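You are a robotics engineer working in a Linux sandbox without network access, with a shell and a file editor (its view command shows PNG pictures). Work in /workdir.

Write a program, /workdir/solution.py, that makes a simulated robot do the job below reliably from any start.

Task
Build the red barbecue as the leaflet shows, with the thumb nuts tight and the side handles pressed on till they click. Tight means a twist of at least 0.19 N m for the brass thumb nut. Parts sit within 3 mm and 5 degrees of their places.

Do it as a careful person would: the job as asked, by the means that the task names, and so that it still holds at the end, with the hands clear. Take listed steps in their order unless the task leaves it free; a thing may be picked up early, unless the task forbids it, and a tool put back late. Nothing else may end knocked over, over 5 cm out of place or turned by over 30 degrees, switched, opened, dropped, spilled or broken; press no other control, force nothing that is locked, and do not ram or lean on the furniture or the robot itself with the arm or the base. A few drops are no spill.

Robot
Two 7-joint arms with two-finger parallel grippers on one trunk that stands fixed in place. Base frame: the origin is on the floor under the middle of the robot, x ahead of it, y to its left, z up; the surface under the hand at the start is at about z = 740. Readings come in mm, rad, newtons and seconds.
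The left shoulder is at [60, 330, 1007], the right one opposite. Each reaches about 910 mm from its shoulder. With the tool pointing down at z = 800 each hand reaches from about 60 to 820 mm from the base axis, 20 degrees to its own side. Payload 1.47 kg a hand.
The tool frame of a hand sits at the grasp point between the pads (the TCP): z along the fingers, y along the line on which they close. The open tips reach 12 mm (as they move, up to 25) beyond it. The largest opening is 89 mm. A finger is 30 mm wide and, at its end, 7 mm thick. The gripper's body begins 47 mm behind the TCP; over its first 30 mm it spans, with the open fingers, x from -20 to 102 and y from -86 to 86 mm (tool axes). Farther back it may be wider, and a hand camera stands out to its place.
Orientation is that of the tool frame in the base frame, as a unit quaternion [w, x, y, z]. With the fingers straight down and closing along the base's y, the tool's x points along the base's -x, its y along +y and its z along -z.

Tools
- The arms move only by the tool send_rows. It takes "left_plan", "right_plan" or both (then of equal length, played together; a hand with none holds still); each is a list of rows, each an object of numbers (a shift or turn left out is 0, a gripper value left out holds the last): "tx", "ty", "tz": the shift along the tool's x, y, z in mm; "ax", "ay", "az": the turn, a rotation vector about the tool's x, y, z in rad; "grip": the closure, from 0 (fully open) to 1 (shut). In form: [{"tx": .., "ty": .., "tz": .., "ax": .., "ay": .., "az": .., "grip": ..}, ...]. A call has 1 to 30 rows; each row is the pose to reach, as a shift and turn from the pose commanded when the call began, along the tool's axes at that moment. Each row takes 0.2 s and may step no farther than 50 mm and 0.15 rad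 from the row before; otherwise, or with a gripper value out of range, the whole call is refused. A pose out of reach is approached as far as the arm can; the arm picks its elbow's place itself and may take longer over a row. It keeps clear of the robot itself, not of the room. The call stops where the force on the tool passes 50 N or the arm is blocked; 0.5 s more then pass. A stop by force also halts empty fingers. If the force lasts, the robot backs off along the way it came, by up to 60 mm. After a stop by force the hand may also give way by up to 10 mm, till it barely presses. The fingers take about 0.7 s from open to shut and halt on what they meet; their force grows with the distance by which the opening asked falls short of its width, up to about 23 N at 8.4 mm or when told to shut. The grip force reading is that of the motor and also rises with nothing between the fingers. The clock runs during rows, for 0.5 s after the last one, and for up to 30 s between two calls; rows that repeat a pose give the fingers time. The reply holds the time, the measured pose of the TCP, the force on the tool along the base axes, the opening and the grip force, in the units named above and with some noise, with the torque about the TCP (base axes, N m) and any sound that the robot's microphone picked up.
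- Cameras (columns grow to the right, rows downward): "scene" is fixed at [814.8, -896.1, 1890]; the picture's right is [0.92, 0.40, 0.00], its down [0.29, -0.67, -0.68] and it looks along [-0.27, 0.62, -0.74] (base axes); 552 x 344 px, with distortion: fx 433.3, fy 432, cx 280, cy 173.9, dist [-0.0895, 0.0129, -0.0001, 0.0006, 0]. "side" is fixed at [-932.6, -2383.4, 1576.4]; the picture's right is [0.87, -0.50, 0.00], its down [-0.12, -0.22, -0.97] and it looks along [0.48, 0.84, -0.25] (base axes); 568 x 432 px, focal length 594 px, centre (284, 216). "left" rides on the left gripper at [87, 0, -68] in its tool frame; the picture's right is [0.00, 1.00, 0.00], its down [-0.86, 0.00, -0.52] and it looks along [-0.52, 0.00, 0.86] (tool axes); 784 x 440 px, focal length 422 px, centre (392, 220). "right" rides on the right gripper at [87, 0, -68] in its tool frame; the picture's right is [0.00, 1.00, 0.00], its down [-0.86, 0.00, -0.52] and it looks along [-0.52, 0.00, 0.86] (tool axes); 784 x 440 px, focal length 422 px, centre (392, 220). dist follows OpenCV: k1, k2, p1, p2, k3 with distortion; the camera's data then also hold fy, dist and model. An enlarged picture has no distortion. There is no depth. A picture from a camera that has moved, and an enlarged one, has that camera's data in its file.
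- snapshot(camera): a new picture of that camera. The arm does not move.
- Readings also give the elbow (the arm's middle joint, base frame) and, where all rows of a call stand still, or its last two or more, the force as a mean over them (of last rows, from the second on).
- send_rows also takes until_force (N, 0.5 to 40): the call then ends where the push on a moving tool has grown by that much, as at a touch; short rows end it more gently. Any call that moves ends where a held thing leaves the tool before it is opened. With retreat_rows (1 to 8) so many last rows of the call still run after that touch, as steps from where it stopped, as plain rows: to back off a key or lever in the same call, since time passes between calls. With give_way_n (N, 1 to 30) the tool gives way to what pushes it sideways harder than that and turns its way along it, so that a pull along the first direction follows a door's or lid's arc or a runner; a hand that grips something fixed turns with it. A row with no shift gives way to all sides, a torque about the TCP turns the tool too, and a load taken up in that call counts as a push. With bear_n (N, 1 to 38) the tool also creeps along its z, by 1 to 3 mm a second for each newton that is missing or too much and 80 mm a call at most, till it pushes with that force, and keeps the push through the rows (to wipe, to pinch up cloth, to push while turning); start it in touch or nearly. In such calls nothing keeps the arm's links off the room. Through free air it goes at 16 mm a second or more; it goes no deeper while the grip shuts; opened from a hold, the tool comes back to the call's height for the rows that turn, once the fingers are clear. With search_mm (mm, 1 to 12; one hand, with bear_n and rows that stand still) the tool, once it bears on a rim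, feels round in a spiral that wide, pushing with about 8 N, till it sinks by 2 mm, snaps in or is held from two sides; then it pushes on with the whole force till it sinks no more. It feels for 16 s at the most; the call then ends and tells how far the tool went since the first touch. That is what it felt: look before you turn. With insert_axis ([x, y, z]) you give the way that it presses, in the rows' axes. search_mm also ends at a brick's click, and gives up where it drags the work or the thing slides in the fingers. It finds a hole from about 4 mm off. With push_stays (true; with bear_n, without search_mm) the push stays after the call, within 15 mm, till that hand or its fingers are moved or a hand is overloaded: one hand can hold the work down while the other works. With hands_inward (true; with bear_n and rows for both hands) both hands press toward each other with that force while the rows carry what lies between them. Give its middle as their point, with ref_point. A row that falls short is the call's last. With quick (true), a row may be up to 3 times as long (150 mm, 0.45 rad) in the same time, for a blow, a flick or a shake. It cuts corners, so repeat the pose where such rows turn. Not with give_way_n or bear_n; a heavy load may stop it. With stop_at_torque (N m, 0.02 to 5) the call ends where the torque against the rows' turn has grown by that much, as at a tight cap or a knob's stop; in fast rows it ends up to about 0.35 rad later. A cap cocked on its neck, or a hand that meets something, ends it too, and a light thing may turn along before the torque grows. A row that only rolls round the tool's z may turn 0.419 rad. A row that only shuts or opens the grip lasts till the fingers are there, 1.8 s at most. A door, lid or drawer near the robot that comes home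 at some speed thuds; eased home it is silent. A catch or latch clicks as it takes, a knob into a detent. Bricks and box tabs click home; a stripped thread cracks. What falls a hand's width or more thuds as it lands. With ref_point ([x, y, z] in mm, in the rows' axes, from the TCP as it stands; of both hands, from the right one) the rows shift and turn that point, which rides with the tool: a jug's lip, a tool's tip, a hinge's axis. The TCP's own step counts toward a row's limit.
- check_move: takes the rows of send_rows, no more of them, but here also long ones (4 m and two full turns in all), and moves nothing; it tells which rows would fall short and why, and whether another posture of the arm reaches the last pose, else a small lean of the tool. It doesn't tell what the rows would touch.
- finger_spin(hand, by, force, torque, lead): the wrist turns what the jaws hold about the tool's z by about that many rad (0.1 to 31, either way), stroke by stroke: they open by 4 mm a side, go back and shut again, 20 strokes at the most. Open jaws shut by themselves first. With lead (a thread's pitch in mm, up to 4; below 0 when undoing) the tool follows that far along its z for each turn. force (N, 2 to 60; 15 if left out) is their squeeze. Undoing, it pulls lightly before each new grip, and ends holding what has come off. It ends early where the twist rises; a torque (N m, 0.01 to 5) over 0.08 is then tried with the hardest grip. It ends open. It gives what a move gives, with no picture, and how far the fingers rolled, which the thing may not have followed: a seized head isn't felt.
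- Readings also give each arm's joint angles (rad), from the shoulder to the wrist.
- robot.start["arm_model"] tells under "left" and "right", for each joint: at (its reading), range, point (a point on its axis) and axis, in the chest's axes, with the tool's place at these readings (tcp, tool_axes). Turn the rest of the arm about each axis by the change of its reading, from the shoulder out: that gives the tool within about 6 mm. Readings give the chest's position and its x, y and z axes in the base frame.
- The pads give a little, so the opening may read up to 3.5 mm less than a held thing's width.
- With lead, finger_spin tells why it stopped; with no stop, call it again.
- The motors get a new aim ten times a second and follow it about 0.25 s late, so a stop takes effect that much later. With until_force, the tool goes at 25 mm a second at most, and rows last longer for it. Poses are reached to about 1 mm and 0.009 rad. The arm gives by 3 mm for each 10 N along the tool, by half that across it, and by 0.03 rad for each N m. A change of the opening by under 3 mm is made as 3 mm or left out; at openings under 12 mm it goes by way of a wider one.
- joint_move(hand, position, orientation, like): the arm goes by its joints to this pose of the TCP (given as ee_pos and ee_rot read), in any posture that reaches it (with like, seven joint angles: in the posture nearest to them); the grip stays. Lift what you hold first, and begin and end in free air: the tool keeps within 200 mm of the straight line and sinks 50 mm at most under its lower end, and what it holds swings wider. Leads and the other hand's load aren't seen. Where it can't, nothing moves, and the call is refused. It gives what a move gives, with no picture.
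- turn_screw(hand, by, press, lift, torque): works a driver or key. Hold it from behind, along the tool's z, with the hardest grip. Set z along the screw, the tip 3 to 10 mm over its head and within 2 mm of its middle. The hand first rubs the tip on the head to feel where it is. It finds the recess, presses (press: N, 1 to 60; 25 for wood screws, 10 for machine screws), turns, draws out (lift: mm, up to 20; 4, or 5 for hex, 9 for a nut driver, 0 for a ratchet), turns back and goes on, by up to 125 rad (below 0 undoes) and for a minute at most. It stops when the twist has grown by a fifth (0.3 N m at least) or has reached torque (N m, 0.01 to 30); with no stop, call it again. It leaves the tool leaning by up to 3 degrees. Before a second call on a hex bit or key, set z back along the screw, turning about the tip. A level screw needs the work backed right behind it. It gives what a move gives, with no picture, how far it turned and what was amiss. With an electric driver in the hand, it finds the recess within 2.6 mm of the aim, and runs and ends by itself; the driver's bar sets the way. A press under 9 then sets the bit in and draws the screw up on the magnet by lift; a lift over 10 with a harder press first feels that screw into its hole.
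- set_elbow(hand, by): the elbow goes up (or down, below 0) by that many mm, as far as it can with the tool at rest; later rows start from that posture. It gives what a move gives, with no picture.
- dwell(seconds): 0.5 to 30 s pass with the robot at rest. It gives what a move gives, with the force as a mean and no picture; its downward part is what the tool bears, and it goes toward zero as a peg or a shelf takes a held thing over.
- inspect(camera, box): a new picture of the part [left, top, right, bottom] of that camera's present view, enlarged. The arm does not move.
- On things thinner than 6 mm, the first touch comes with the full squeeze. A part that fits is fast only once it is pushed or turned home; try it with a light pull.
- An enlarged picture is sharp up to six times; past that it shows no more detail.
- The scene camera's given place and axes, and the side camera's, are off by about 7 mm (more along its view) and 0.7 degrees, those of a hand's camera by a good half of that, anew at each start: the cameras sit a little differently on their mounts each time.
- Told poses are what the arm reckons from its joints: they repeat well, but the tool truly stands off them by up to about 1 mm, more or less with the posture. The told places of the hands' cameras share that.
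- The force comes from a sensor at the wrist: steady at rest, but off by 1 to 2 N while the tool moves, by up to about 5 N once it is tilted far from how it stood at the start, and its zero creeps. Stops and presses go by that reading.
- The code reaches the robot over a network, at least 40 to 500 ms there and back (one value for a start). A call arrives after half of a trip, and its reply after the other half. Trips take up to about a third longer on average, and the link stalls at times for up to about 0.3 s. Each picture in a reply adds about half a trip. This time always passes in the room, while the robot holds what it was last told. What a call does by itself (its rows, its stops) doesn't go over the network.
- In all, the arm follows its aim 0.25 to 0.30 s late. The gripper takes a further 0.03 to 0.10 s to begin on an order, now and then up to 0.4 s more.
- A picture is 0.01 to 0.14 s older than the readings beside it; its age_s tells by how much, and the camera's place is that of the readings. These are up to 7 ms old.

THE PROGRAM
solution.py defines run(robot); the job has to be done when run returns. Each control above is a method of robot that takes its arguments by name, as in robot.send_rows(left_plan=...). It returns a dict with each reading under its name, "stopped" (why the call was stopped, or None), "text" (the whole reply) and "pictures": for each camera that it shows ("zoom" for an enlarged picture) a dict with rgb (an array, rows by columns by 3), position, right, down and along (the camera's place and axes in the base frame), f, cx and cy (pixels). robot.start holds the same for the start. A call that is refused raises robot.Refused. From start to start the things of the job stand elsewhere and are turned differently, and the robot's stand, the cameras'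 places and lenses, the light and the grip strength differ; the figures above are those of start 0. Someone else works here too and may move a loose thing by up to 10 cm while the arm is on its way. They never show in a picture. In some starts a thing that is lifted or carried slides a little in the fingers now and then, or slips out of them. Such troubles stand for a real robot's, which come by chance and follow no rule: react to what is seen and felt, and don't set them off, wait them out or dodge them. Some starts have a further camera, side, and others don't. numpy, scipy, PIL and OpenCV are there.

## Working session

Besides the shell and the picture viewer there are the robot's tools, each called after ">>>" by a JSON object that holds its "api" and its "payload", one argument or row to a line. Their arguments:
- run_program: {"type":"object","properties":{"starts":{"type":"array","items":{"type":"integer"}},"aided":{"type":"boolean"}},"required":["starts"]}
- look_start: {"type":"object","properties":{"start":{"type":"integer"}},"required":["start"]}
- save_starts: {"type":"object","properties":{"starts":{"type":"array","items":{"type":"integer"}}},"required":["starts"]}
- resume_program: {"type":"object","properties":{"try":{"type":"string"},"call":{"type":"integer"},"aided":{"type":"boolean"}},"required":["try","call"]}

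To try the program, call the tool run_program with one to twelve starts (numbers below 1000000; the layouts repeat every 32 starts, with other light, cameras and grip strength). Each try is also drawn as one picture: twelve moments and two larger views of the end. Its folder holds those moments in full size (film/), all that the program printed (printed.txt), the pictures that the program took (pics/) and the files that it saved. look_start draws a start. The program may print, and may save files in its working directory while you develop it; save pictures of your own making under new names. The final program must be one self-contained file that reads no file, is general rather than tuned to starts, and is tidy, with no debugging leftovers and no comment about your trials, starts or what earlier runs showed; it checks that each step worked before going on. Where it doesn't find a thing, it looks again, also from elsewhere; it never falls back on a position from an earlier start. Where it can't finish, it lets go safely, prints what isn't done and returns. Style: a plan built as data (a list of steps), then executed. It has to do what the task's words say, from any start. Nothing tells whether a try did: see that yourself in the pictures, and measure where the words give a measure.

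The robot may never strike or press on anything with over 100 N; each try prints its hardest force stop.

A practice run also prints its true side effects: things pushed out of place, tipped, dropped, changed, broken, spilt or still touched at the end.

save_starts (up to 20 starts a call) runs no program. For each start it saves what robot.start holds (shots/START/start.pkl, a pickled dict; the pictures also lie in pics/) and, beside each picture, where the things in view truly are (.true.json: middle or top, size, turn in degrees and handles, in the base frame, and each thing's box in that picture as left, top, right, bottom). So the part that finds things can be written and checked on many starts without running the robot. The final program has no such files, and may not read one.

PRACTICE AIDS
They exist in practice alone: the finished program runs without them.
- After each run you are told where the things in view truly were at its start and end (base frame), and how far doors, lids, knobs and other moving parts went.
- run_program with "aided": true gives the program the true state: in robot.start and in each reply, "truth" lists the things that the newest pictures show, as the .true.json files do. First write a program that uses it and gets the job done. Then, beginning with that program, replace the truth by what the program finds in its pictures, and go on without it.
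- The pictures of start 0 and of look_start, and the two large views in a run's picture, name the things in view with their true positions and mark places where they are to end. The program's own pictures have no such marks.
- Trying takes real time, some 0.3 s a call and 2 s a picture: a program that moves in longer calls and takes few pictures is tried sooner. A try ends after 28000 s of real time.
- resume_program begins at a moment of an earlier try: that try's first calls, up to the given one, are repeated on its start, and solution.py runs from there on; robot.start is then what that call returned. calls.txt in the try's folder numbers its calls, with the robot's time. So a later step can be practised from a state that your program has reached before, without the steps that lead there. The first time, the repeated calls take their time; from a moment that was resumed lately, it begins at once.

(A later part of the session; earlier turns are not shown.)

```bash
cd /workdir; sed -n 92,119p src/15_models*; cat src/25_finding* src/27_search*
```

```text
BURNER = Kind("burner", 3, burner_model(), "steel", 1, 18.0, (2, 18), (-70, -95, -55), 17.0)
NUT = Kind("thumb nut", 3, Model([rod(2.9, -0.1, 0), rod(7.7, 0, NUT_COLLAR), rod(12, NUT_COLLAR, NUT_HEIGHT)],
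                                 [ring(2.9, NUT_HEIGHT)], 0.8), "brass", 0, 24.0, (6, NUT_HEIGHT), (0,), 9.0, 18.0)
CHANNEL = Kind("flame channel", 2, Model(
    [block(-45, 45, -6.5, 6.5, 0, 14)],
    mirrored([ring(3.2, 14, 30)], 0) + repeated([patch(-1.5, 1.5, -0.7, 0.7, 14)], 0, np.arange(-21, 22, 6)), 1.0,
    mirrored([rod(3.2, -0.1, 0, 30)], 0)), "steel", 2, 13.0, (3, 14), (0, -15, 15, -30, 30), 10.0)
TENT = Kind("heat tent", 3, Model(mirrored([prism(0, [(0, 20), (27, 8.6), (26, 7.9), (0, 18.9)], -113, 113),
                                            block(-113, 113, 26, 27, 0, 8.6)], 1), spacing=2.0),
            "black", 2, 54.0, (1.5, 8.6), (0, -15, 15), 10.0)
GRATE = Kind("grate", 3, Model(mirrored([block(118.5, 125, -56, 56, 0, 13)], 0) + repeated(
    [block(-118.5, 118.5, -3, 3, 0, 13)], 1, np.arange(-2, 3) * 26.5), spacing=2.0), "black", 2, 59.0, (2, 13), (0,), 9.0)
HANDLE = Kind("side handle", 2, Model(
    [block(-56, 56, -11, 11, 0, 13), prism(0, [(-12.2, 14), (12.2, 14), (12.2, 19.8), (11.3, 21.9), (9.2, 22.8),
                                               (-9.2, 22.8), (-11.3, 21.9), (-12.2, 19.8)], -57.4, 57.4)],
    details=mirrored([rod(4.3, -0.1, 0, 35)], 0)), "black", 2, 24.4, (10, 20), (0, -20, 20, -40, 40), 12.0)
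CUP = Kind("grease cup", 1, Model([rod(19, 0, 3, top_radius=22), rod(22, 3, 24), rod(25.5, 24, 26), rod(22, 26, 42)],
                                  [ring(21, 42)], 1.0),
           "steel", 0, 44.0, (28, 42), (0,), 24.0)
POST = Kind("rack post", 2, Model([rod(4.5, 0, 1.5, top_radius=6), rod(6, 1.5, 108), rod(3.6, 108, 121.5),
                                   rod(3.6, 121.5, 124, top_radius=1.6)], spacing=1.0),
            "steel", 0, 12.0, (68, 108), (0,), 31.0, 116.0)
RACK = Kind("warming rack", 1, Model(
    mirrored([rod(9.4, 0, 16, 192), block(179, 183.4, -28, 28, 0, 16)], 0)
    + [lying_rod(0, 2, -179, 179, 13 * index, 14) for index in range(-2, 3)], mirrored([ring(4.2, 16, 192)], 0)),
    "steel", 2, 56.0, (5, 16), (0,), 17.0, 13.0)
KINDS = (NUT, GRATE, TENT, RACK, BURNER, HANDLE, CUP, CHANNEL, POST)


# ---------------------------------------------------------------------------------------------
# Finding things by their colours
# ---------------------------------------------------------------------------------------------

def silhouette(view, things, grow=0):
    """The pixels that these things cover."""
    mask = np.zeros(view.size[::-1], np.uint8)
    for thing in things:
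        key = (id(thing.model), (inverse(view.camera) @ thing.pose).round(3).tobytes())
        if key not in view.images:
            solids = [carry(thing.pose, solid.reshape(-1, 3)) for solid in thing.model.solids]
            view.images[key] = [cv2.convexHull(view.pixels(corners).clip(-3e4, 3e4).round().astype(np.int32))
                                for corners in solids if carry(inverse(view.camera), corners)[:, 2].max() > 5]
        for outline in view.images[key]:
            cv2.fillConvexPoly(mask, outline, 1)
    return cv2.dilate(mask, np.ones((2 * grow + 1,) * 2, np.uint8)) > 0


def tones(view, table, covers):
    """How far each pixel is grey, dark and brass, compared with the wood of the table."""
    if "tones" not in view.images:
        red, green, blue = np.log(cv2.GaussianBlur(view.rgb.astype(np.float32), (0, 0), 1.0) + 6).transpose(2, 0, 1)
        cool, yellow, light = blue - red, green - (red + blue) / 2, (red + green + blue) / 3
        bare = silhouette(view, [table]) & ~silhouette(view, [*view.grippers, *covers], 4)
        if bare.sum() < 2000:
            bare[:] = True
        counts, steps = np.histogram(cool[bare], np.arange(-1.2, 0.5, 0.02))
        counts = ndimage.gaussian_filter1d(counts.astype(float), 1.5)
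        warmest = np.flatnonzero((counts == ndimage.maximum_filter1d(counts, 7)) & (counts > 0.4 * counts.max()))[0]
        wood = np.float32(bare & (np.abs(cool - steps[warmest] - 0.04) < 0.1))

        def above_wood(channel):
            usual = np.median(channel[wood > 0])
            return channel - usual - cv2.blur((channel - usual) * wood, (90, 90)) / (cv2.blur(wood, (90, 90)) + 0.05)

        cool, yellow, light = above_wood(cool), above_wood(yellow), light - np.median(light[wood > 0])
        shares = np.dstack([(cool - 0.06) / 0.09, (-light - 0.45) / 0.3, (yellow - 0.07) / 0.06])
        view.images["tones"] = np.uint8(255 * shares.clip(0, 1))
    return view.images["tones"] / np.float32(255)


class Chart:
    """A map of one level, into which the views are merged."""

    def __init__(self, height, centre, half, cell=2.0):
        self.cell, self.corner = cell, np.asarray(centre[:2]) - half
        xs, ys = (self.corner[axis] + np.arange(0, 2 * half[axis], cell) for axis in (0, 1))
        self.points = np.dstack(np.broadcast_arrays(xs[:, None], ys, height))

    def flattened(self, view, image):
        return sample(image.astype(np.float32), view.pixels(self.points), cv2.BORDER_CONSTANT)

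    def merged(self, views, covers, layer):
        """The mean of each view's layer where nothing covers it, steep views counting most; else 0."""
        total, seen = 0.0, 0.01
        for view in views:
            rays = view.camera[:3, 3] - self.points
            free = cv2.erode(self.flattened(view, ~silhouette(view, [*view.grippers, *covers], 2)), None)
            weight = free * (rays[..., 2] ** 2 / (rays * rays).sum(2)) ** 3
            total, seen = total + layer(view) * weight, seen + weight
        return np.float32(total / seen)

    def tone(self, views, table, covers, tone):
        """1 where the level has the tone, -1 where it is bare."""
        def layer(view):
            grey, dark, brass = self.flattened(view, tones(view, table, covers)).transpose(2, 0, 1)
            wood = (1 - grey) * (1 - brass)
            return {"steel": grey * (1 - 0.7 * dark) - wood, "black": grey * dark - wood, "brass": 2 * brass}[tone]
        return self.merged(views, covers, layer)

    def edges(self, views, covers):
        """The direction of the level's edges, as two maps of a vector of twice their angle."""
        return self.merged(views, covers, lambda view: edge_directions(
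            self.flattened(view, view.colours(0.6)), 1.5, view.grain).transpose(2, 0, 1))

    def stencil(self, model, yaw, band):
        """How far each cell round the model's middle is from the model, seen from above."""
        radius = int((np.linalg.norm((model.high - model.middle)[:2]) + band + 4) / self.cell) + 1
        outside = np.ones((2 * radius + 1,) * 2, np.uint8)
        for solid in model.solids:
            corners = carry(flat(0, 0, 0, yaw), solid.reshape(-1, 3) - model.middle)[:, 1::-1] / self.cell + radius
            cv2.fillConvexPoly(outside, cv2.convexHull((corners * 16).astype(np.int32)), 0, shift=4)
        return cv2.distanceTransform(outside, cv2.DIST_L2, 3) * self.cell

    def best_places(self, model, yaws, score, least, count):
        """The best scores, and the poses on the table that have them; score gives a map for each yaw."""
        peaks = [np.zeros((0, 4))]
        for turn, yaw in enumerate(yaws):
            scores = score(yaw)
            cells = np.argwhere((scores == cv2.dilate(scores, np.ones((7, 7)))) & (scores > least))
            peaks.append(np.c_[scores[tuple(cells.T)], np.full(len(cells), turn), cells])
        peaks, places = np.vstack(peaks), []
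        peaks = peaks[np.argsort(-peaks[:, 0])]
        for rank, (value, turn, *cell) in enumerate(peaks):
            beaten = (np.abs(wrap(peaks[:rank, 1] - turn, len(yaws))) < 3) & (np.abs(peaks[:rank, 2:] - cell) < 4).all(1)
            if not beaten.any():
                middle = flat(*(self.corner + np.array(cell) * self.cell), TABLE_Z, yaws[int(turn)])
                places.append((value, middle @ flat(*-model.middle[:2])))
            if len(places) == count:
                break
        return places

    def places_by_tone(self, model, yaws, tone, band, count):
        """Where the model has the tone and the band round it doesn't."""
        def score(yaw):
            gap = self.stencil(model, yaw, band)
            within, around = (correlate(tone, zone / zone.sum()) for zone in (gap == 0, (gap > 3) & (gap <= 3 + band)))
            return np.minimum(within - around, 4 * within + 0.5) / 2
        return self.best_places(model, yaws, score, 0.25, count)

    def places_by_outline(self, model, yaws, edges, count):
        """Where the model's outline runs along edges."""
        def score(yaw):
            outline = edge_directions(np.float32(self.stencil(model, yaw, 6) == 0)[..., None], 1.5, 0.1)
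            return sum(correlate(edges[axis], outline[..., axis]) for axis in (0, 1)) / np.hypot(*outline.T).sum()
        return self.best_places(model, yaws, score, 0.1, count)


def correlate(chart, stencil):
    return cv2.filter2D(chart, -1, np.float32(stencil), borderType=cv2.BORDER_CONSTANT)


def brass_spots(views, table, covers, known, centre, half, cell):
    """The middles of the spaces in this box that are brass in the most views, the surest first; known nuts apart."""
    points = centre + grid(*((size, cell) for size in half))
    points = points.reshape(len(points), -1, 3)
    score = 0.0
    for view in views:
        brass = tones(view, table, covers)[..., 2] * ~silhouette(view, [part for part in known if part.kind is NUT], 3)
        score += sample(cv2.GaussianBlur(brass, (0, 0), 4 * view.scale_at(centre[2])), view.pixels(points), cv2.BORDER_CONSTANT)
    score *= points[..., 2] > TABLE_Z
    while score.max() > 0:
        near = np.linalg.norm(points - points.reshape(-1, 3)[score.argmax()], axis=2) < 35
        yield points[near & (score >= 0.9 * score.max())].mean(0)
        score[near] = 0


def nut_at(head):
    return flat(*head) @ flat(0, 0, -NUT_HEAD)


def over_table(table, points, margin):
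    return (np.abs(carry(inverse(table.pose), points)[..., :2]) < TABLE.high[:2] - margin).all(-1)


def on_table(thing, place):
    """The place, raised or lowered until the thing touches the table."""
    return raised(place, TABLE_Z - carry(place, thing.model.corners)[:, 2].min())


def settled(thing):
    """The thing's pose; if that nearly stands on the table, the one that does."""
    standing = flat(*thing.pose[:2, 3], TABLE_Z, yaw_of(thing.pose))
    return standing if tilt_of(thing.pose) < 0.04 and abs(thing.pose[2, 3] - TABLE_Z) < 4 else thing.pose


ON_TABLE = np.array([5.0, 5.0, 0.5, 0.004, 0.004, 0.08])


def find_lying(kind, count, views, table, covers, centre, half):
    """The poses of up to so many parts of this kind that rest on the table, the surest first."""
    model = kind.model
    chart = Chart(TABLE_Z + (kind.seen_at or 0.6 * model.high[2]), centre, half)
    length = model.high[0] - model.low[0]
    yaws = np.arange(0, 2 * np.pi / kind.turns, np.pi / max(24, length // 6)) if kind.turns else [0.0]
    tone = chart.tone(views, table, covers, kind.tone) * over_table(table, chart.points, 0)
    places = chart.places_by_tone(model, yaws, tone, 6, 3 * count + 5)
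    if kind is NUT:
        heads = [carry(place, (0, 0, kind.seen_at)) for _, place in places[:count]]
        return [nut_at(next(brass_spots([view for view in views if view.shows(head[None], covers)[0]] or views,
                                        table, covers, [], head, (20, 20, 20), 2), head)) for head in heads]
    spread = ON_TABLE * (1, 1, 1, 1, 1, kind.turns > 0)
    fits = [(score, fit(Thing(model, place), views, covers, spread, (4, 2, 1))) for score, place in places]
    found = []
    for score, result in sorted(fits, key=lambda pair: -pair[0] * pair[1].match ** 2):
        thing = Thing(model, result.pose)
        if result.match > 0.35 and score * result.match > 0.2 and clearance(thing, found, 1.0) >= 1.0:
            found.append(thing)
    return [settled(thing) for thing in found[:count]]


def find_board(views, covers, centre, half):
    """The fit of the board that the posts stand in."""
    chart = Chart(TABLE_Z + 14, centre, half)
    places = chart.places_by_outline(BOARD, np.arange(60) * np.pi / 60, chart.edges(views, covers), 6)
    stand = joined(Thing(BOARD, np.eye(4)), *(Thing(POST.model, hole) for hole in BOARD_HOLES))
    poses = [place @ turn for _, place in places for turn in (np.eye(4), HALF_TURN)]
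    return best_fit(stand, poses, views, covers, ON_TABLE, (3, 1.5))


def fit_nut(centre, views, blockers):
    """The fit of a nut that rests in any attitude with its head at about this point."""
    def tried(head, sway=0.25):
        nut = Thing(NUT.model, head @ flat(0, 0, -NUT_HEAD))
        starts = [nut.pose] + scan(nut, views, [], grid((8, 2), (8, 2), (12, 2), 0, 0, 0), 2.0, pose(centre), 1)
        return best_fit(nut, starts, views, blockers, (3, 3, 3, sway, sway, sway), (2.5, 1.5, 0.8, 0.4), head)

    level = tried(pose(centre), 0.002)
    best = max((tried(flat(*centre, heading) @ pose(turn=(0, tilt, 0))) for tilt in (0.6, 1.57)
                for heading in np.arange(8) * np.pi / 4), key=Fit.merit)
    best = best if abs(np.sin(tilt_of(best.pose))) > 0.2 and best.match > level.match + 0.02 else level
    overturned = tried(best.pose @ pose((0, 0, NUT_HEAD), (np.pi, 0, 0)), 0.002 if best is level else 0.25)
    collar_shows = tilt_of(overturned.pose) > 2 and overturned.match > 0.87 * best.match
    return overturned if collar_shows or overturned.match > best.match else best


# ---------------------------------------------------------------------------------------------
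# Finding parts that have fallen
# ---------------------------------------------------------------------------------------------

def unexplained_edges(view, things, scale):
    """The directions of the picture's edges that none of these things accounts for."""
    blur = max(0.5 * scale, 1.2)
    directions = edge_directions(view.colours(blur / 2), blur, view.grain)
    known = np.zeros((*directions.shape[:2], 12), bool)
    for thing in things:
        points, tangents = visible_edges(thing, view, [], 5000)
        pixels = view.pixels(points)
        right, down = (view.pixels(points + tangents) - pixels).T
        known[(*pixels.round().astype(int).T[::-1], np.round(np.arctan2(down, right) * 12 / np.pi).astype(int) % 12)] = True
    width = 2 * round(1.5 * scale + 1.5) + 1
    known = ndimage.maximum_filter(known, (width, width, 3), mode="wrap")
    own = np.round(np.arctan2(directions[..., 1:], directions[..., :1]) * 6 / np.pi).astype(int) % 12
    hidden = silhouette(view, [*view.grippers, *(thing for thing in things if thing.model is LEAFLET)], 4)
    return directions * ~(np.take_along_axis(known, own, 2) | hidden[..., None])


class Search:
    """Finds a part that rests in any attitude.

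    Many poses of its middle are tried, and the best of them climb to where they agree better with the pictures.
    """

    def __init__(self, kind, views, things, level):
        model = Model(kind.model.solids)
        self.middle, self.random = pose(model.middle), np.random.default_rng(0)
        self.edges = [(view, view.scale_at(level), unexplained_edges(view, things, view.scale_at(level))) for view in views]
        cells = np.c_[model.points / 5, np.abs(model.tangents) * 1.5, model.normals.sum(1) * 0.7].round()
        chosen = self.random.permutation(np.unique(cells, axis=0, return_index=True)[1])
        self.points, self.tangents = model.points[chosen] - self.middle[:3, 3], model.tangents[chosen]
        self.normals, self.sharp = model.normals[chosen], model.sharp[chosen]

    def scores(self, turns, places, blur, most):
        """How well each pose agrees with the pictures, judged by so many edge points."""
        turns, points = turns.as_matrix(), self.points[:most]
        total = -0.01 * (TABLE_Z - 3 - places[:, 2] - (turns[:, 2] @ points.T).min(1)).clip(0)
        for view, scale, directions in self.edges:
            rays = np.einsum("nij,ni->nj", turns, unit(view.camera[:3, 3] - places))
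            first, second = np.float32(rays @ self.normals[:most].transpose(1, 2, 0))
            length = np.sqrt(1.001 - np.float32(rays @ self.tangents[:most].T) ** 2)
            shown = np.where(self.sharp[:most], length * (np.maximum(first, second) > 0), (length - np.abs(first + second)).clip(0))
            blurred = cv2.GaussianBlur(directions, (0, 0), blur * scale)
            total += (agreement(view, blurred, points, self.tangents[:most], turns, places) * shown).mean(1)
        return total

    def bears_out(self, place):
        """Whether the pictures show edges at this pose that belong to nothing else."""
        middle = (place @ self.middle)[None]
        return self.scores(Rotation.from_matrix(middle[:, :3, :3]), middle[:, :3, 3], 1.0, 400)[0] > 0.028 * len(self.edges)

    def best(self, turns, places, blur, most, count, crowd, gap):
        """Which poses are the best; no more than a crowd of them lie within the gap of each other."""
        order = np.argsort(-self.scores(turns, places, blur, most))
        near, chosen = cdist(places[order], places[order]) < gap, np.zeros(len(order), bool)
        for rank in range(len(order)):
            chosen[rank] = (near[rank] & chosen).sum() < crowd
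        return order[chosen][:count]

    def climb(self, turns, places, blur, most, brood=20):
        """For each pose, the best of some poses near it."""
        steps = self.random.normal(size=(len(places), brood, 6)) * self.random.uniform(size=(len(places), brood, 1)) * blur
        steps[:, 0] = 0
        steps, parents, extent = steps.reshape(-1, 6), np.arange(len(places)).repeat(brood), self.points.std(0)
        turns = turns[parents] * Rotation.from_rotvec(steps[:, 3:] / np.sqrt((extent ** 2).sum() - extent ** 2))
        places = places[parents] + turns.apply(steps[:, :3] * (1 + extent / 8))
        best = self.scores(turns, places, blur, most).reshape(-1, brood).argmax(1) + np.arange(0, len(places), brood)
        return turns[best], places[best]

    def sown(self, centre, half, count):
        """The best of many random poses that have the middle in this box, and rather lie on a side than lean."""
        angles = self.random.normal(size=(count, 3)) * (9, 0.3, 0.3) * self.random.uniform(size=(count, 1)) ** 0.7
        turns = Rotation.from_euler("ZYX", angles + self.random.integers(4, size=(count, 3)) * (np.pi / 2, 0, np.pi / 2))
        places = centre + self.random.uniform(-1, 1, (count, 3)) * half
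        best = np.argsort(-self.scores(turns, places, 7, 40))[:int(300 / np.sqrt(np.prod(half) / 1e6 + 1))]
        return turns[best], places[best]

    def places(self, centre, half, count):
        """The likeliest poses that have the middle in this box."""
        turns, places = zip(*(self.sown(centre, half, 30000) for _ in range(int(np.prod(half) / 1e6) + 1)))
        turns, places = Rotation.concatenate(turns), np.vstack(places)
        for blur, climbers, most in ((7, 300, 40), (5, 300, 60), (4, 200, 80), (3, 150, 100), (2, 100, 150), (1.5, 60, 250)):
            best = self.best(turns, places, blur, most, climbers, climbers // 4, min(half))
            turns, places = self.climb(*self.climb(turns[best], places[best], blur, most), blur, most)
        return [pose(places[index], turns[index].as_rotvec()) @ inverse(self.middle)
                for index in self.best(turns, places, 1.5, 400, count, 1, min(half) / 2)]


def rests(thing, things):
    """Whether the thing touches the table or one of the things, sinking into these no more than onto a peg."""
    height, gap = thing.probes()[:, 2].min() - TABLE_Z, clearance(thing, things, 8)
    return height > -4 and gap > -8.5 and min(height, gap) < 5


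def fit_any_way_up(kind, places, views, things):
    """The best fit of a part that has about one of these poses, but may be rolled over or turned end for end."""
    middle, long = pose(kind.model.middle), np.eye(3)[0 if kind.turns else 2]
    spread = np.r_[2, 2, 2, np.where(long, 0.2 * (kind.turns > 0), 0.06)]
    rolls = {BURNER: 8, POST: 2}.get(kind, 4)

    def tried(place):
        thing = Thing(kind.model, place)
        thing.pose = fit(thing, views, things, spread, (3, 1.5), place @ middle).pose
        shifts = grid(*((size, 1.5) for size in 1.5 + long * thing.radius() / 2), 0, 0, 0)
        thing.pose = scan(thing, views, things, shifts, 1.5, thing.pose @ middle, 1)[0]
        return fit(thing, views, things, spread, (1.5, 0.8, 0.4), thing.pose @ middle)

    def support(seen):
        upright = 1.05 if tilt_of(seen.pose) < 0.8 else 1.0
        return seen.count * (seen.match - 0.25) * upright * (1.0 if rests(Thing(kind.model, seen.pose), things) else 0.6)

    def turned(place):
        return [tried(place @ middle @ flat(0, 0, 0, end) @ pose(turn=(roll, 0, 0)) @ inverse(middle))
                for roll in np.arange(rolls) * 2 * np.pi / rolls for end in (0, np.pi)[:1 + (kind.turns == 1)]]

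    best = max(turned(places[0]) + [tried(place) for place in places[1:]], key=support)
    return max([best] + turned(best.pose), key=support)
```

```bash
cd /workdir; cat src/30_kin* src/40_arms* src/50_bench*
```

```text
# ---------------------------------------------------------------------------------------------
# Arm kinematics
# ---------------------------------------------------------------------------------------------

SHOULDER = {hand: np.array([60.0, 330.0 * SIDE[hand], 1007.0]) for hand in HANDS}
UPPER_ARM = np.array([52.5, 0.0, 293.0])
FOREARM = np.array([-77.5, 0.0, 342.5])
WRIST_TO_TCP = np.array([-76.0, 0.0, 246.8])
JOINT_LOW = np.array([-3.054, -2.024, -3.054, -0.052, -3.054, -1.658, -3.054])
JOINT_HIGH = np.array([3.054, 2.059, 3.054, 3.159, 3.054, 3.106, 3.054])
HALF_TURN = pose(turn=(0, 0, np.pi))
CAMERA_TILT = 0.5441
CAMERA_IN_TOOL = pose((86.8, 0, -68.4), (0, -CAMERA_TILT, 0)) @ pose(turn=(0, 0, np.pi / 2))


def pointing_down(position, heading, lean=0.0, roll=0.0):
    """A tool pose with the camera towards the heading; leaning lifts the camera."""
    return flat(*position, heading) @ pose(turn=(np.pi + roll, 0, 0)) @ pose(turn=(0, lean, 0))


def looking_at(target, distance, heading, slant=0.0):
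    """A tool pose whose camera sees the target clear of the fingers, from the side of the heading."""
    tool = pointing_down((0, 0, 0), heading, CAMERA_TILT - 0.16 - slant)
    eye = np.array([np.sin(slant) * np.cos(heading), np.sin(slant) * np.sin(heading), np.cos(slant)]) * distance
    return pose(target + eye - (tool @ CAMERA_IN_TOOL)[:3, 3]) @ tool


def joint_frames(hand, joints):
    """The frames behind the seven joints; the last one is the tool's."""
    frames, frame = [], pose(SHOULDER[hand])
    links = ((0, 0, 0), (0, 0, 0), UPPER_ARM, FOREARM, (0, 0, 0), WRIST_TO_TCP * (1, 0, 0), WRIST_TO_TCP * (0, 0, 1))
    for index, (angle, link) in enumerate(zip(joints, links)):
        frame = frame @ pose(turn=(0, angle, 0) if index % 2 else (0, 0, -SIDE[hand] * angle)) @ pose(link)
        frames.append(frame)
    return frames[:-1] + [frame @ HALF_TURN]


def limb_points(hand, joints):
    """Points along the middle of the arm, from the elbow to the flange."""
    frames = joint_frames(hand, joints)
    return np.vstack([np.linspace(frames[2][:3, 3], frames[3][:3, 3], 7), frames[5][:3, 3],
                      carry(frames[6], (0, 0, -160))])


def best_posture(hand, tool, near=None, loyalty=0.01):
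    """The most comfortable joint angles for a tool pose and their strain, or (None, inf).

    The wrist roll is swept over its range; the other joints follow from it in closed form.
    """
    roll = np.tile(np.linspace(-2.85, 2.85, 96), 2)
    branch = np.repeat([1.0, -1.0], 96)
    flange = (tool @ HALF_TURN)[:3, :3] @ Rotation.from_euler("z", -roll).as_matrix()
    wrist = tool[:3, 3] - flange @ WRIST_TO_TCP - SHOULDER[hand]
    upper, fore, span = np.linalg.norm(UPPER_ARM), np.linalg.norm(FOREARM), np.linalg.norm(wrist, axis=1)
    bend = np.arccos(np.clip((span ** 2 - upper ** 2 - fore ** 2) / (2 * upper * fore), -1, 1))
    elbow = bend + np.arctan2(UPPER_ARM[0], UPPER_ARM[2]) - np.arctan2(FOREARM[0], FOREARM[2])
    unbend = Rotation.from_euler("y", -elbow).as_matrix()
    local = unbend @ UPPER_ARM + FOREARM
    hinge = flange[:, :, 1]
    towards = wrist - hinge * (wrist * hinge).sum(1, keepdims=True)
    share = local[:, 2] / np.maximum(np.linalg.norm(towards, axis=1), 1e-6)
    z = unit(towards) * share[:, None]
    z += np.cross(hinge, unit(towards)) * (branch * np.sqrt(np.clip(1 - share ** 2, 0, 1)))[:, None]
    x = unit((wrist - local[:, 2:] * z) / local[:, :1])
    forearm = np.stack([x, np.cross(z, x), z], axis=2)
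    arm = forearm @ unbend
    hand_turn = forearm.transpose(0, 2, 1) @ flange
    first = np.arctan2(arm[:, 1, 2], arm[:, 0, 2])
    second = np.arccos(np.clip(arm[:, 2, 2], -1, 1))
    third = np.arctan2(arm[:, 2, 1], -arm[:, 2, 0])
    flip = np.abs(third) > np.pi / 2
    joints = np.c_[wrap(first + np.pi * flip), np.where(flip, -second, second), wrap(third + np.pi * flip), elbow,
                   np.arctan2(-hand_turn[:, 0, 1], hand_turn[:, 1, 1]),
                   np.arctan2(-hand_turn[:, 2, 0], hand_turn[:, 2, 2]), roll]
    joints[:, ::2] *= -SIDE[hand]
    slack = np.minimum(joints - JOINT_LOW, JOINT_HIGH - joints).min(1)
    elbow_height = (arm @ UPPER_ARM)[:, 2]
    strain = (0.15 * joints[:, 4] ** 2 + 0.03 * joints[:, 2] ** 2 + 0.01 * roll ** 2
              + 2 * np.clip(0.6 - slack, 0, None) ** 2 + 3 * np.clip(0.6 - bend, 0, None) ** 2
              + np.clip(60 - elbow_height, 0, None) / 300 + np.clip(200 - span, 0, None) / 200)
    if near is not None:
        strain += loyalty * ((joints - near) ** 2).sum(1)
    strain[(np.abs(share) > 1) | (bend < 0.2) | (slack < 0.12) | (elbow_height < -90)
           | (np.abs(joints[:, 4]) > 2.0)] = np.inf
    best = np.argmin(strain)
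    return (joints[best], strain[best]) if np.isfinite(strain[best]) else (None, np.inf)


# ---------------------------------------------------------------------------------------------
# Moving the arms
# ---------------------------------------------------------------------------------------------

ROW_KEYS = ("tx", "ty", "tz", "ax", "ay", "az")
MOST_ROWS = 30
GIVE = 0.35         # how far the arm gives for each newton along the tool


class Trouble(Exception):
    """Something did not go as planned."""


def between(a, b, share):
    """The pose part of the way along the straight line and the shortest turn from a to b."""
    result = a @ pose(turn=turn_of(inverse(a) @ b) * share)
    result[:3, 3] = a[:3, 3] + (b[:3, 3] - a[:3, 3]) * share
    return result


def subdivided(start, waypoints, step, turn):
    poses = []
    for end in waypoints:
        distance, angle = apart(start, end)
        count = int(max(distance / step, angle / turn)) + 1
        poses += [between(start, end, (index + 1) / count) for index in range(count)]
        start = end
    return poses


def closure(opening):
    return float(np.clip(1 - opening / 88.7, 0, 1))


def rows_for(start, poses, openings=()):
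    rows = [dict(zip(ROW_KEYS, map(float, twist_of(inverse(start) @ goal)))) for goal in poses]
    for row, opening in zip(rows, openings):
        row["grip"] = closure(opening)
    return rows


class Arms:
    """The robot's controls, in terms of poses in the base frame."""

    def __init__(self, robot):
        self.robot = robot
        self.state = dict(robot.start)
        self.aim = {hand: self.tool(hand) for hand in HANDS}
        self.heard = ""

    def call(self, control, **arguments):
        try:
            reply = getattr(self.robot, control)(**arguments)
        except self.robot.Refused as refusal:
            raise Trouble(f"{control} was refused: {refusal}") from refusal
        self.state.update(reply)
        self.heard += f"{reply.get('heard', '')} "
        return reply

    def tool(self, hand):
        w, x, y, z = self.state[f"{hand}_ee_rot"]
        return pose(self.state[f"{hand}_ee_pos"], Rotation.from_quat([x, y, z, w]).as_rotvec())

    def joints(self, hand):
        return np.array(self.state[f"{hand}_joint angles"])

    def force(self, hand):
        return np.array(self.state[f"{hand}_contact_force"])

    def opening(self, hand):
        return self.state[f"{hand}_gripper_width"]

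    def send(self, hand, poses, openings=(), **options):
        """Sends one call's rows; tells why the hand stopped short, if it did."""
        start = self.aim[hand]
        reply = self.call("send_rows", **{f"{hand}_plan": rows_for(start, poses, openings)}, **options)
        stop = reply["stopped"] or ("out of reach" if "out of reach" in reply["text"] else None)
        tool, self.aim[hand] = self.tool(hand), poses[-1]
        if stop:
            self.aim[hand] = min(subdivided(start, poses, 0.3, 0.004), key=lambda passed: np.dot(apart(passed, tool), (1, 80)))
        elif "bear_n" in options:
            sunk = (inverse(poses[-1]) @ tool)[2, 3] + GIVE * options["bear_n"]
            self.aim[hand] = poses[-1] @ flat(0, 0, sunk)
        if "search_mm" in options or (stop and apart(self.aim[hand], tool)[0] > 3):
            self.aim[hand] = tool
        return stop

    def move(self, hand, *waypoints, step=35.0, turn=0.14, **options):
        """Goes through the waypoints on straight lines; tells why it stopped short, if it did."""
        poses = subdivided(self.aim[hand], waypoints, step, turn) + [waypoints[-1]]
        while poses:
            count = next((index for index, goal in enumerate(poses[:MOST_ROWS])
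                          if apart(self.aim[hand], goal)[1] > 2.8), MOST_ROWS)
            stop = self.send(hand, poses[:count], **options)
            if stop:
                return stop
            poses = poses[count:]
        return None

    def swing(self, hand, tool, joints):
        """Goes by the joints to a pose in free air, in the posture nearest to these angles."""
        x, y, z, w = map(float, Rotation.from_matrix(tool[:3, :3]).as_quat())
        stop = self.call("joint_move", hand=hand, position=tool[:3, 3].tolist(), orientation=[w, x, y, z],
                         like=joints.tolist())["stopped"]
        self.aim[hand] = self.tool(hand) if stop else tool
        return stop

    def grip(self, hand, opening):
        self.call("send_rows", **{f"{hand}_plan": [{"grip": closure(opening)}]})


# ---------------------------------------------------------------------------------------------
# Getting about and looking
# ---------------------------------------------------------------------------------------------

HOME = {hand: pointing_down((330, 380 * SIDE[hand], 1080), 0) for hand in HANDS}
ASIDE = {hand: pointing_down((200, 440 * SIDE[hand], 1260), 0) for hand in HANDS}
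HEADINGS = np.arange(12) * np.pi / 6
LIMB_RADIUS = 62.0
ROOM, ELBOW_ROOM = 20.0, 45.0      # the gaps that a travelling arm keeps from things and from the other arm


@dataclass(eq=False)
class Part(Thing):
    kind: Kind = None
    step: object = None     # the step that is done with it
    fastened: bool = False
    rough: bool = False     # whether it has yet to be seen which way up it rests


class Bench(Arms):
    """The arms, and what is known of the things around them."""

    def __init__(self, robot):
        super().__init__(robot)
        self.mounts = {hand: np.eye(4) for hand in HANDS}
        self.held = {}
        self.firebox = Thing(FIREBOX, flat(560, 90, TABLE_Z))
        self.table = self.leaflet = self.board = None
        self.parts = []
        self.pedestals = [Thing(PEDESTAL, flat(*SHOULDER[hand][:2], TABLE_Z)) for hand in HANDS]

    def things(self, *without):
        """All that stands on the table, as far as it is known."""
        known = [self.firebox, Thing(KNOBS, self.firebox.pose), self.leaflet, self.board, *self.parts]
        return [thing for thing in known if thing and thing not in without]

    def obstacles(self, *without):
        room = [Thing(WALL_AND_SHELF, self.table.pose)] if self.table else []
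        return self.things(*without) + room + self.pedestals

    def gripper(self, hand, tool=None):
        return Thing(gripper_model(round(self.opening(hand)), True), self.tool(hand) if tool is None else tool)

    def grippers_in_sight(self, hand, tool):
        """What the hand's camera has before it of both grippers, with the hand at this pose."""
        return [Thing(gripper_model(round(self.opening(hand)), False), tool), self.gripper(OTHER[hand])]

    def sight(self, hand, tool):
        return Sight(tool @ CAMERA_IN_TOOL @ self.mounts[hand], self.grippers_in_sight(hand, tool))

    def room(self, hand, tool, joints, enough):
        """The gap that the arm and its load would keep from the room, if smaller than enough."""
        load, obstacles = [self.gripper(hand, tool)], self.obstacles()
        if hand in self.held:
            part, in_hand = self.held[hand]
            load.append(part.at(tool @ in_hand))
            obstacles.remove(part)
        for thing in load:
            enough = min(clearance(thing, obstacles, enough), thing.probes()[:, 2].min() - TABLE_Z)
        return self.limb_room(hand, joints, enough)

    def limb_room(self, hand, joints, enough):
        limb, loads = limb_points(hand, joints), [part for part, _ in self.held.values()]
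        return min(thing.distance(limb, enough + LIMB_RADIUS)
                   for thing in self.obstacles(*loads) if thing not in self.pedestals) - LIMB_RADIUS if self.table else enough

    def arm_points(self, hand, tool, joints):
        limb = limb_points(hand, joints)
        points = [limb, np.linspace(SHOULDER[hand], limb[0], 4), SHOULDER[hand] + ring(30, 0, corners=6),
                  carry(tool, [(0, 0, -90), (70, 0, -80), (0, 0, -25)])]
        if hand in self.held:
            part, in_hand = self.held[hand]
            ends = np.linspace(part.model.low, part.model.high, 5) * (1, 0, 1)
            points.append(carry(tool @ in_hand, ends))
        return np.vstack(points)

    def elbow_room(self, hand, tool, joints, other_poses=()):
        """The gap that the arm would keep from the other one, at these poses or else where that is."""
        other = OTHER[hand]
        stances = [(at, best_posture(other, at)[0]) for at in other_poses] or [(self.tool(other), self.joints(other))]
        theirs = np.vstack([self.arm_points(other, *stance) for stance in stances if stance[1] is not None])
        return cdist(self.arm_points(hand, tool, joints), theirs).min() - 2 * LIMB_RADIUS

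    def way_out(self, hand, tool, level, loyalty):
        """The tool poses and postures from this pose into the open at the level: up, then towards the robot if need be."""
        def stance(at):
            there = np.allclose(at, self.aim[hand])
            return at, self.joints(hand) if there else best_posture(hand, at, self.joints(hand), loyalty)[0]

        rise = max(level - tool[2, 3], 0)
        ups = (stance(raised(tool, min(rise, height))) for height in (rise, 90, 60, 30, 0))
        knee = next((up for up in ups if up[1] is not None), (tool, self.joints(hand)))
        inwards = unit(((300, 0, 0) + np.outer((165, 500, -100), (0, SIDE[hand], 0)) - tool[:3, 3]) * (1, 1, 0))
        for back in [0 * UP] + [length * inward for length in (30, 60, 120, 200) for inward in inwards]:
            end = stance(pose(back + rise * UP) @ tool)
            if end[1] is not None and self.room(hand, *end, ROOM) >= ROOM:
                least = self.room(hand, *knee, ROOM) - 1
                line = [stance(at) for at in subdivided(knee[0], [end[0]], 20, 1)[:-1]]
                if all(self.room(hand, at, knee[1] if joints is None else joints, ROOM) >= least for at, joints in line):
                    return [knee, end]
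        return None

    def route(self, hand, goal):
        """The lowest clear way to the goal: its straight beginning, the swing of the joints, and its straight end."""
        start = self.aim[hand]
        least = min(ELBOW_ROOM, self.elbow_room(hand, start, self.joints(hand))) - 5
        joints = best_posture(hand, goal, self.joints(hand))[0]
        if joints is None or self.elbow_room(hand, goal, joints) < ELBOW_ROOM - 5:
            return None
        for level in sorted({start[2, 3], goal[2, 3], *np.arange(min(start[2, 3], goal[2, 3]) + 30, 1210, 30)}):
            out = self.way_out(hand, start, level, 1.0)
            into = out and self.way_out(hand, goal, level, 0.01)
            if into:
                (first, leaving), (last, arriving) = out[-1], into[-1]
                count = int(max(apart(first, last)[0] / 30, np.abs(arriving - leaving).max() / 0.12)) + 2
                swing = [(joint_frames(hand, joints)[-1], joints) for joints in np.linspace(leaving, arriving, count)[1:-1]]
                if (all(self.elbow_room(hand, *stance) >= least for stance in out + swing + into)
                        and all(self.room(hand, *stance, ROOM) >= ROOM for stance in swing[::-1])):
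                    return [out[0][0], first], out[-1:] + swing + into[-1:], [into[0][0], goal]
        return None

    def swing_through(self, hand, stances):
        """Swings to the last of the stances, in shorter stretches if the robot refuses a long one."""
        with contextlib.suppress(Trouble):
            return self.swing(hand, *stances[-1])
        half = len(stances) // 2
        if half < 3:
            return self.move(hand, *(tool for tool, _ in stances))
        return self.swing_through(hand, stances[:half]) or self.swing_through(hand, stances[half:])

    def follow(self, hand, goal, tries=3):
        """Goes to the goal if there is a clear way; tells whether there was."""
        def straight(waypoints):
            waypoints = [end for start, end in zip([self.aim[hand]] + waypoints, waypoints) if apart(start, end)[0] > 0.01]
            return self.move(hand, *waypoints) if waypoints else None

        if np.allclose(self.aim[hand], goal):
            return True
        route = tries and self.route(hand, goal)
        if not route:
            return False
        beginning, ((_, leaving), *stances), end = route
        stop = straight(beginning)
        if stop == "out of reach" or (not stop and np.abs(self.joints(hand) - leaving).max() > 0.25):
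            return self.follow(hand, goal, tries - 1)
        stop = stop or self.swing_through(hand, stances) or straight(end)
        if stop and stop != "out of reach":
            raise Trouble(f"the {hand} arm was stopped on its way: {stop}")
        return not stop

    def travel(self, hand, goal):
        """Takes the hand through free air to the goal, with the other hand out of the way if need be."""
        if self.follow(hand, goal):
            return
        for mover, rest in ((OTHER[hand], HOME), (OTHER[hand], ASIDE), (hand, HOME), (OTHER[hand], ASIDE)):
            if self.follow(mover, rest[mover]) and self.follow(hand, goal):
                return
        raise Trouble(f"the {hand} arm has no clear way to {goal[:3, 3].round()}")

    def go_home(self):
        for hand in sorted(HANDS, key=lambda hand: -SIDE[hand] * self.aim[hand][1, 3]):
            self.travel(hand, HOME[hand])

    def viewpoint(self, hand, target, distances, fault, headings=HEADINGS, other_poses=()):
        """The tool pose for looking at the target whose strain and fault are least, or None."""
        options = []
        for distance, heading, slant in itertools.product(distances, headings, (-0.6, -0.3, 0.0, 0.3, 0.6, 0.9)):
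            tool = looking_at(target, distance, heading, slant)
            joints, strain = best_posture(hand, tool, self.joints(hand))
            if joints is not None:
                options.append((strain, tool, joints))
        best, least = None, np.inf
        for strain, tool, joints in sorted(options, key=lambda option: option[0]):
            if (strain < least and self.room(hand, tool, joints, 45) >= 45
                    and self.elbow_room(hand, tool, joints, other_poses or [HOME[OTHER[hand]]]) > ELBOW_ROOM):
                cost = strain + fault(self.sight(hand, tool))
                if cost < least:
                    best, least = tool, cost
        return best, least

    def snap(self, hand, zoom_on=None):
        """A picture of the hand's camera; enlarged, if points are given that it has to show."""
        if zoom_on is None:
            picture = self.call("snapshot", camera=hand)["pictures"][hand]
        else:
            sight = self.sight(hand, self.tool(hand))
            pixels = sight.pixels(zoom_on).clip(0, sight.size)
            half = sight.size / 2 * np.clip((np.ptp(pixels, axis=0) / sight.size).max(), 1 / 4, 1)
            middle = ((pixels.min(0) + pixels.max(0)) / 2).clip(half, sight.size - half)
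            box = np.r_[middle - half, middle + half].round().astype(int).tolist()
            picture = self.call("inspect", camera=hand, box=box)["pictures"]["zoom"]
        return View(picture, hand, self.mounts[hand], self.grippers_in_sight(hand, self.tool(hand)))
```

```bash
cd /workdir; cat src/60_survey*
```

```text
# ---------------------------------------------------------------------------------------------
# Knowing where everything is
# ---------------------------------------------------------------------------------------------

def area(centre, half, z, step=30.0):
    """Points on a level rectangle."""
    xs, ys = (np.linspace(middle - size, middle + size, int(2 * size / step) + 2) for middle, size in zip(centre, half))
    return np.array([(x, y, z) for x in xs for y in ys])


class Surveyor(Bench):
    """Finds the things on the table, and finds them again when they have moved."""

    def look(self, target, distances, fault, hands=HANDS, headings=HEADINGS, zoom_on=None):
        """A picture of the target from where the fault is least."""
        choices = [(hand, *self.viewpoint(hand, target, distances, fault, headings))
                   for hand in hands if hand not in self.held]
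        hand, tool, _ = min(choices, key=lambda choice: choice[2])
        if tool is None:
            raise Trouble(f"no hand can look at {target.round()}")
        self.travel(hand, tool)
        return self.snap(hand, zoom_on)

    def look_round(self, part, count):
        """Enlarged pictures of a part from different sides."""
        target, blockers, views = part.middle(), self.things(part), []
        points = part.probes()[::len(part.model.probes) // 60 + 1]
        length = part.pose[:3, :3] @ (part.model.high - part.model.low > 80) * (part.kind is not GRATE)

        def fault(sight):
            ray = unit(sight.camera[:3, 3] - target)
            return (5 * (1 - sight.shows(points, blockers).mean()) + (1 - ray[2]) + 2 * abs(ray @ length)
                    + 2.5 * repeats(sight, views, target, 0.8))

        for _ in range(count):
            views.append(self.look(target, (270 + part.radius() * 2 / 3,), fault,
                                   zoom_on=surroundings(points, 35 + part.radius() / 4)))
        if self.in_firebox(part):
            self.register(views, False)
        return views

    def cover(self, views, points, enough):
        """Adds pictures to the views until all these points have been seen well enough from above."""
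        blockers = [thing for thing in self.things() if thing not in self.parts]

        def worth(sight):
            return sight.shows(points, blockers) * unit(sight.camera[:3, 3] - points)[:, 2] ** 2

        def fault(sight):
            return 6 * (1 - worth(sight) @ focus / focus.sum()) + 3 * repeats(sight, views, target, 0.4)

        hidden = np.any([thing.model.hides(carry(inverse(thing.pose), points), 1e5 * UP, 12) for thing in blockers], 0)
        lack = np.where(hidden, 0, enough - sum(map(worth, views))).clip(0)
        near = np.exp(-(cdist(points, points) / 120) ** 2)
        while (near @ lack ** 2).max() > 0.8:
            worst = np.argmax(near @ lack ** 2)
            target, total = points[worst], lack.sum()
            focus = lack * (0.3 + near[worst])
            views.append(self.look(target, (400,), fault, ["left" if target[1] > 0 else "right"]))
            lack = (lack - worth(views[-1])).clip(0)
            if lack.sum() > total - 3:
                lack[near[worst] > 0.4] = 0

    def assembly(self):
        """The firebox with the parts that have been fitted, as one thing; and all other things."""
        fitted = [part for part in self.parts if part.step]
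        return joined(self.firebox, *fitted), self.things(self.firebox, *fitted)

    def find_firebox(self, spots):
        """Looks for the firebox from above these spots in turn; gives the picture that showed it."""
        for hand, spot in itertools.product(HANDS, spots):
            self.travel(hand, looking_at((*spot, TABLE_Z), 470, 0, -0.1))
            view, guess = self.snap(hand), self.assembly()[0].at(flat(*spot, TABLE_Z))
            poses = scan(guess, [view], [], grid((150, 10), (200, 10), 0, 0, 0, (0.4, 0.05)), 10, count=4)
            found = best_fit(guess, poses, [view], [], (10, 10, 8, 0.01, 0.01, 0.05), (8, 4, 2, 1))
            if found.match > 0.45:
                self.shift_firebox(flat(*found.pose[:2, 3], TABLE_Z, yaw_of(found.pose)))
                return view
        raise Trouble("the firebox isn't to be seen")

    def register(self, views, anew):
        """Corrects each view's camera by the firebox, which may first be found anew; tells whether any view shows it."""
        (whole, blockers), shown = self.assembly(), False
        for view in views:
            standing = locate(whole, [view], blockers, *STANDING, whole.pose)
            seen = fit(whole.at(standing.pose), [view], blockers, (1, 1, 1, 0.003, 0.003, 0.003), (1.5, 0.8, 0.4), view.camera)
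            if seen.match > 0.38 and seen.count > 120:
                if anew and not shown:
                    self.shift_firebox(standing.pose)
                view.camera, shown = self.firebox.pose @ inverse(seen.pose) @ view.camera, True
        return shown

    def look_into_firebox(self, hand, heading):
        points = carry(self.firebox.pose, area((0, 40 * SIDE[hand]), (120, 140), 90))
        target = points.mean(0)

        def fault(sight):
            return 4 * (1 - sight.shows(points, []).mean()) + 3 * (1 - unit(sight.camera[:3, 3] - target)[2])

        return self.look(target, (300, 380), fault, [hand], heading + np.array([-0.4, 0, 0.4]))

    def calibrate_cameras(self, views):
        """Calibrates the cameras on the firebox; tells whether several views of each agree."""
        calibrate(self.firebox, views, self.mounts, True)
        return min(calibrate(self.firebox, views, self.mounts, False).values()) >= 2

    def find_table_and_leaflet(self, views):
        covers = self.things(self.leaflet)
        poses = scan(self.table, views, covers, grid((120, 4), (120, 4), 0, 0, 0, (0.06, 0.01)), 4, count=4)
        found = best_fit(self.table, poses, views, covers, (5, 5, 0, 0, 0, 0.01), (6, 3, 1.5))
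        if not found.convinces():
            raise Trouble("the edges of the table aren't to be seen")
        self.table.pose, self.leaflet.pose = found.pose, found.pose @ flat(160, 0)
        poses = scan(self.leaflet, views, covers, grid((80, 4), (80, 4), 0, 0, 0, (0.12, 0.02)), 4)
        self.leaflet.pose = best_fit(self.leaflet, poses, views, covers, (10, 10, 0, 0, 0, 0.02), (6, 3, 1.5)).pose

    def missing(self, kind):
        return kind.count - sum(part.kind is kind for part in self.parts)

    def places_on_table(self, kind, views):
        """The poses at which the views seem to show missing parts of this kind, as they were laid out."""
        centre, half = self.table.pose[:3, 3], TABLE.high[:2] + (15, 100)
        if kind is not POST:
            beds = [part for part in self.parts if kind is NUT and part.kind is not NUT and not part.step]
            return find_lying(kind, self.missing(kind), views, self.table, self.things(self.board, *beds), centre, half)
        found = find_board(views, self.things(self.board), centre, half)
        if found.match > 0.42 and not (self.board and apart(self.board.pose, found.pose)[0] < 8):
            self.board = Thing(BOARD, settled(Thing(BOARD, found.pose)))
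        posts = [Thing(POST.model, self.board.pose @ hole) for hole in BOARD_HOLES if self.board]
        return [post.pose for post in posts if clearance(post, self.parts, 1.0) > 0][:self.missing(POST)]

    def find_parts(self, views, kinds=KINDS):
        """Adds the parts that are still missing and that the views show on the table."""
        for kind in filter(self.missing, kinds):
            self.parts += [Part(kind.model, place, kind, rough=kind is NUT) for place in self.places_on_table(kind, views)]

    def over_firebox(self, points, margin=0.0):
        return (np.abs(carry(inverse(self.firebox.pose), points)[..., :2]) - margin < (160, 240)).all(-1)

    def in_firebox(self, part):
        return part.middle()[2] > TABLE_Z + 40 and self.over_firebox(part.middle())

    def shift_firebox(self, new_pose):
        """Sets the firebox's pose; the parts that rest on it go along."""
        loads = [part for part, _ in self.held.values()]
        for part in self.parts:
            if part not in loads and self.in_firebox(part):
                part.pose = new_pose @ inverse(self.firebox.pose) @ part.pose
        self.firebox.pose = new_pose

    def confirm(self, part):
        """Looks closely at a part that may rest in any attitude; it stays known only if it is there."""
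        self.parts = [other for other in self.parts if other is not part]
        views, things, centre = self.look_round(part, 2 if part.kind is NUT else 3), self.things(), part.middle()
        if part.kind is NUT:
            spots = brass_spots(views, self.table, self.things(self.board, *self.parts), self.parts, centre, (16, 16, 16), 2)
            seen, distinct = fit_nut(next(spots, centre), views, things), True
        else:
            search = Search(part.kind, views, [self.table, *things], centre[2])
            places = search.places(centre, np.full(3, 25 + part.radius() / 3), 3)
            seen = fit_any_way_up(part.kind, places + [part.pose], views, things)
            distinct = search.bears_out(seen.pose)
        if distinct and seen.convinces() and seen.match > 0.45:
            part.pose, part.rough = settled(part.at(seen.pose)), False
            self.parts.append(part)
        return part in self.parts

    def review(self, views):
        """Corrects the poses of the loose parts that the views show, and forgets those that have gone."""
        for part in [part for part in self.parts if not part.step]:
            blockers = self.things(part)
            showing = [view for view in views if view.shows(part.probes(), blockers).mean() > 0.6]
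            if showing:
                seen = fit(part, showing, blockers, LYING[0], (3, 1.5, 1), pose(part.middle()))
                if seen.convinces():
                    part.pose = settled(part.at(seen.pose))
                else:
                    self.parts.remove(part)

    def guesses(self, part, views, reach):
        """Poses that a missing part may have: on the table, where it was, or in any attitude within reach of that."""
        yield from self.places_on_table(part.kind, views)
        if rests(part, self.things()):
            yield part.pose
        room = surroundings(carry(self.table.pose, TABLE.corners), 60)
        low, high = np.maximum(part.middle() - reach, room.min(0)), np.minimum(part.middle() + reach, room.max(0))
        centre, half = np.r_[(low + high)[:2] / 2, TABLE_Z + 75], np.r_[(high - low)[:2] / 2, 75]
        if part.kind is NUT:
            spots = brass_spots(views, self.table, self.things(), self.parts, centre, half, 5)
            yield from map(nut_at, itertools.islice(spots, 4))
        else:
            yield from Search(part.kind, views, [self.table, *self.things()], centre[2]).places(centre, half, 3)

    def look_again(self, part):
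        """Looks for a part that isn't for sure where it was, ever farther round it, and for other things that have moved."""
        self.parts = [other for other in self.parts if other is not part]
        self.call("send_rows", left_plan=[{"grip": 1.0}], right_plan=[{"grip": 1.0}])
        views, tried = [self.look_into_firebox("left", np.pi / 2)], []
        if not self.register(views, True):
            views = [self.find_firebox([self.firebox.pose[:2, 3]])]
        points = carry(self.table.pose, area((0, 0), TABLE.high[:2] - 10, 10, 40))
        points[self.over_firebox(points), 2] = TABLE_Z + FIREBOX.high[2] + 15
        for reach, enough in ((220, 2.2), (1500, 1.4), (1500, 2.8)):
            self.cover(views, points[np.linalg.norm((points - part.middle())[:, :2], axis=1) < reach], enough)
            self.review(views)
            for guess in (Part(part.model, place, part.kind) for place in self.guesses(part, views, reach)):
                if all(np.linalg.norm(guess.middle() - spot) > 15 for spot in tried):
                    tried.append(guess.middle())
                    with contextlib.suppress(Trouble):
                        self.confirm(guess)
                if not self.missing(part.kind):
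                    break
            self.find_parts(views, [kind for kind in KINDS if kind is not part.kind])
            if not self.missing(part.kind):
                return

    def survey(self):
        """Finds the firebox, calibrates both cameras on it, and finds all the other things."""
        self.call("send_rows", left_plan=[{"grip": 1.0}], right_plan=[{"grip": 1.0}])
        self.go_home()
        views = [self.find_firebox([(560, 90), (520, 230), (560, -60)])]
        self.leaflet = Thing(LEAFLET, self.firebox.pose @ flat(150, 0))
        self.table = Thing(TABLE, flat(*self.firebox.pose[:2, 3], TABLE_Z))
        self.cover(views, carry(self.table.pose, area((20, 0), TABLE.high[:2] - 20, 10, 40)), 1.0)
        for headings in ((np.pi / 2, -np.pi / 2), (0.0, np.pi), (0.8, -0.8)):
            views += [self.look_into_firebox(hand, heading) for hand in HANDS for heading in headings]
            if self.calibrate_cameras(views):
                break
        else:
            raise Trouble("the cameras could not be calibrated on the firebox")
        self.find_table_and_leaflet(views)
        for enough in (1.4, 2.8, 4.2):
            self.cover(views, carry(self.table.pose, area((0, 0), TABLE.high[:2] - 10, 10, 40)), enough)
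            self.find_parts(views)
            if not any(map(self.missing, KINDS)):
                break


def repeats(sight, views, target, angle):
    """By how much the views see the target from less than this angle off the sight."""
    ray = unit(sight.camera[:3, 3] - target)
    return sum(max(0.0, angle - np.linalg.norm(ray - unit(view.camera[:3, 3] - target))) for view in views)


def surroundings(points, margin):
    """The corners of a box round the points."""
    return np.array(list(itertools.product(*zip(points.min(0) - margin, points.max(0) + margin))))
```

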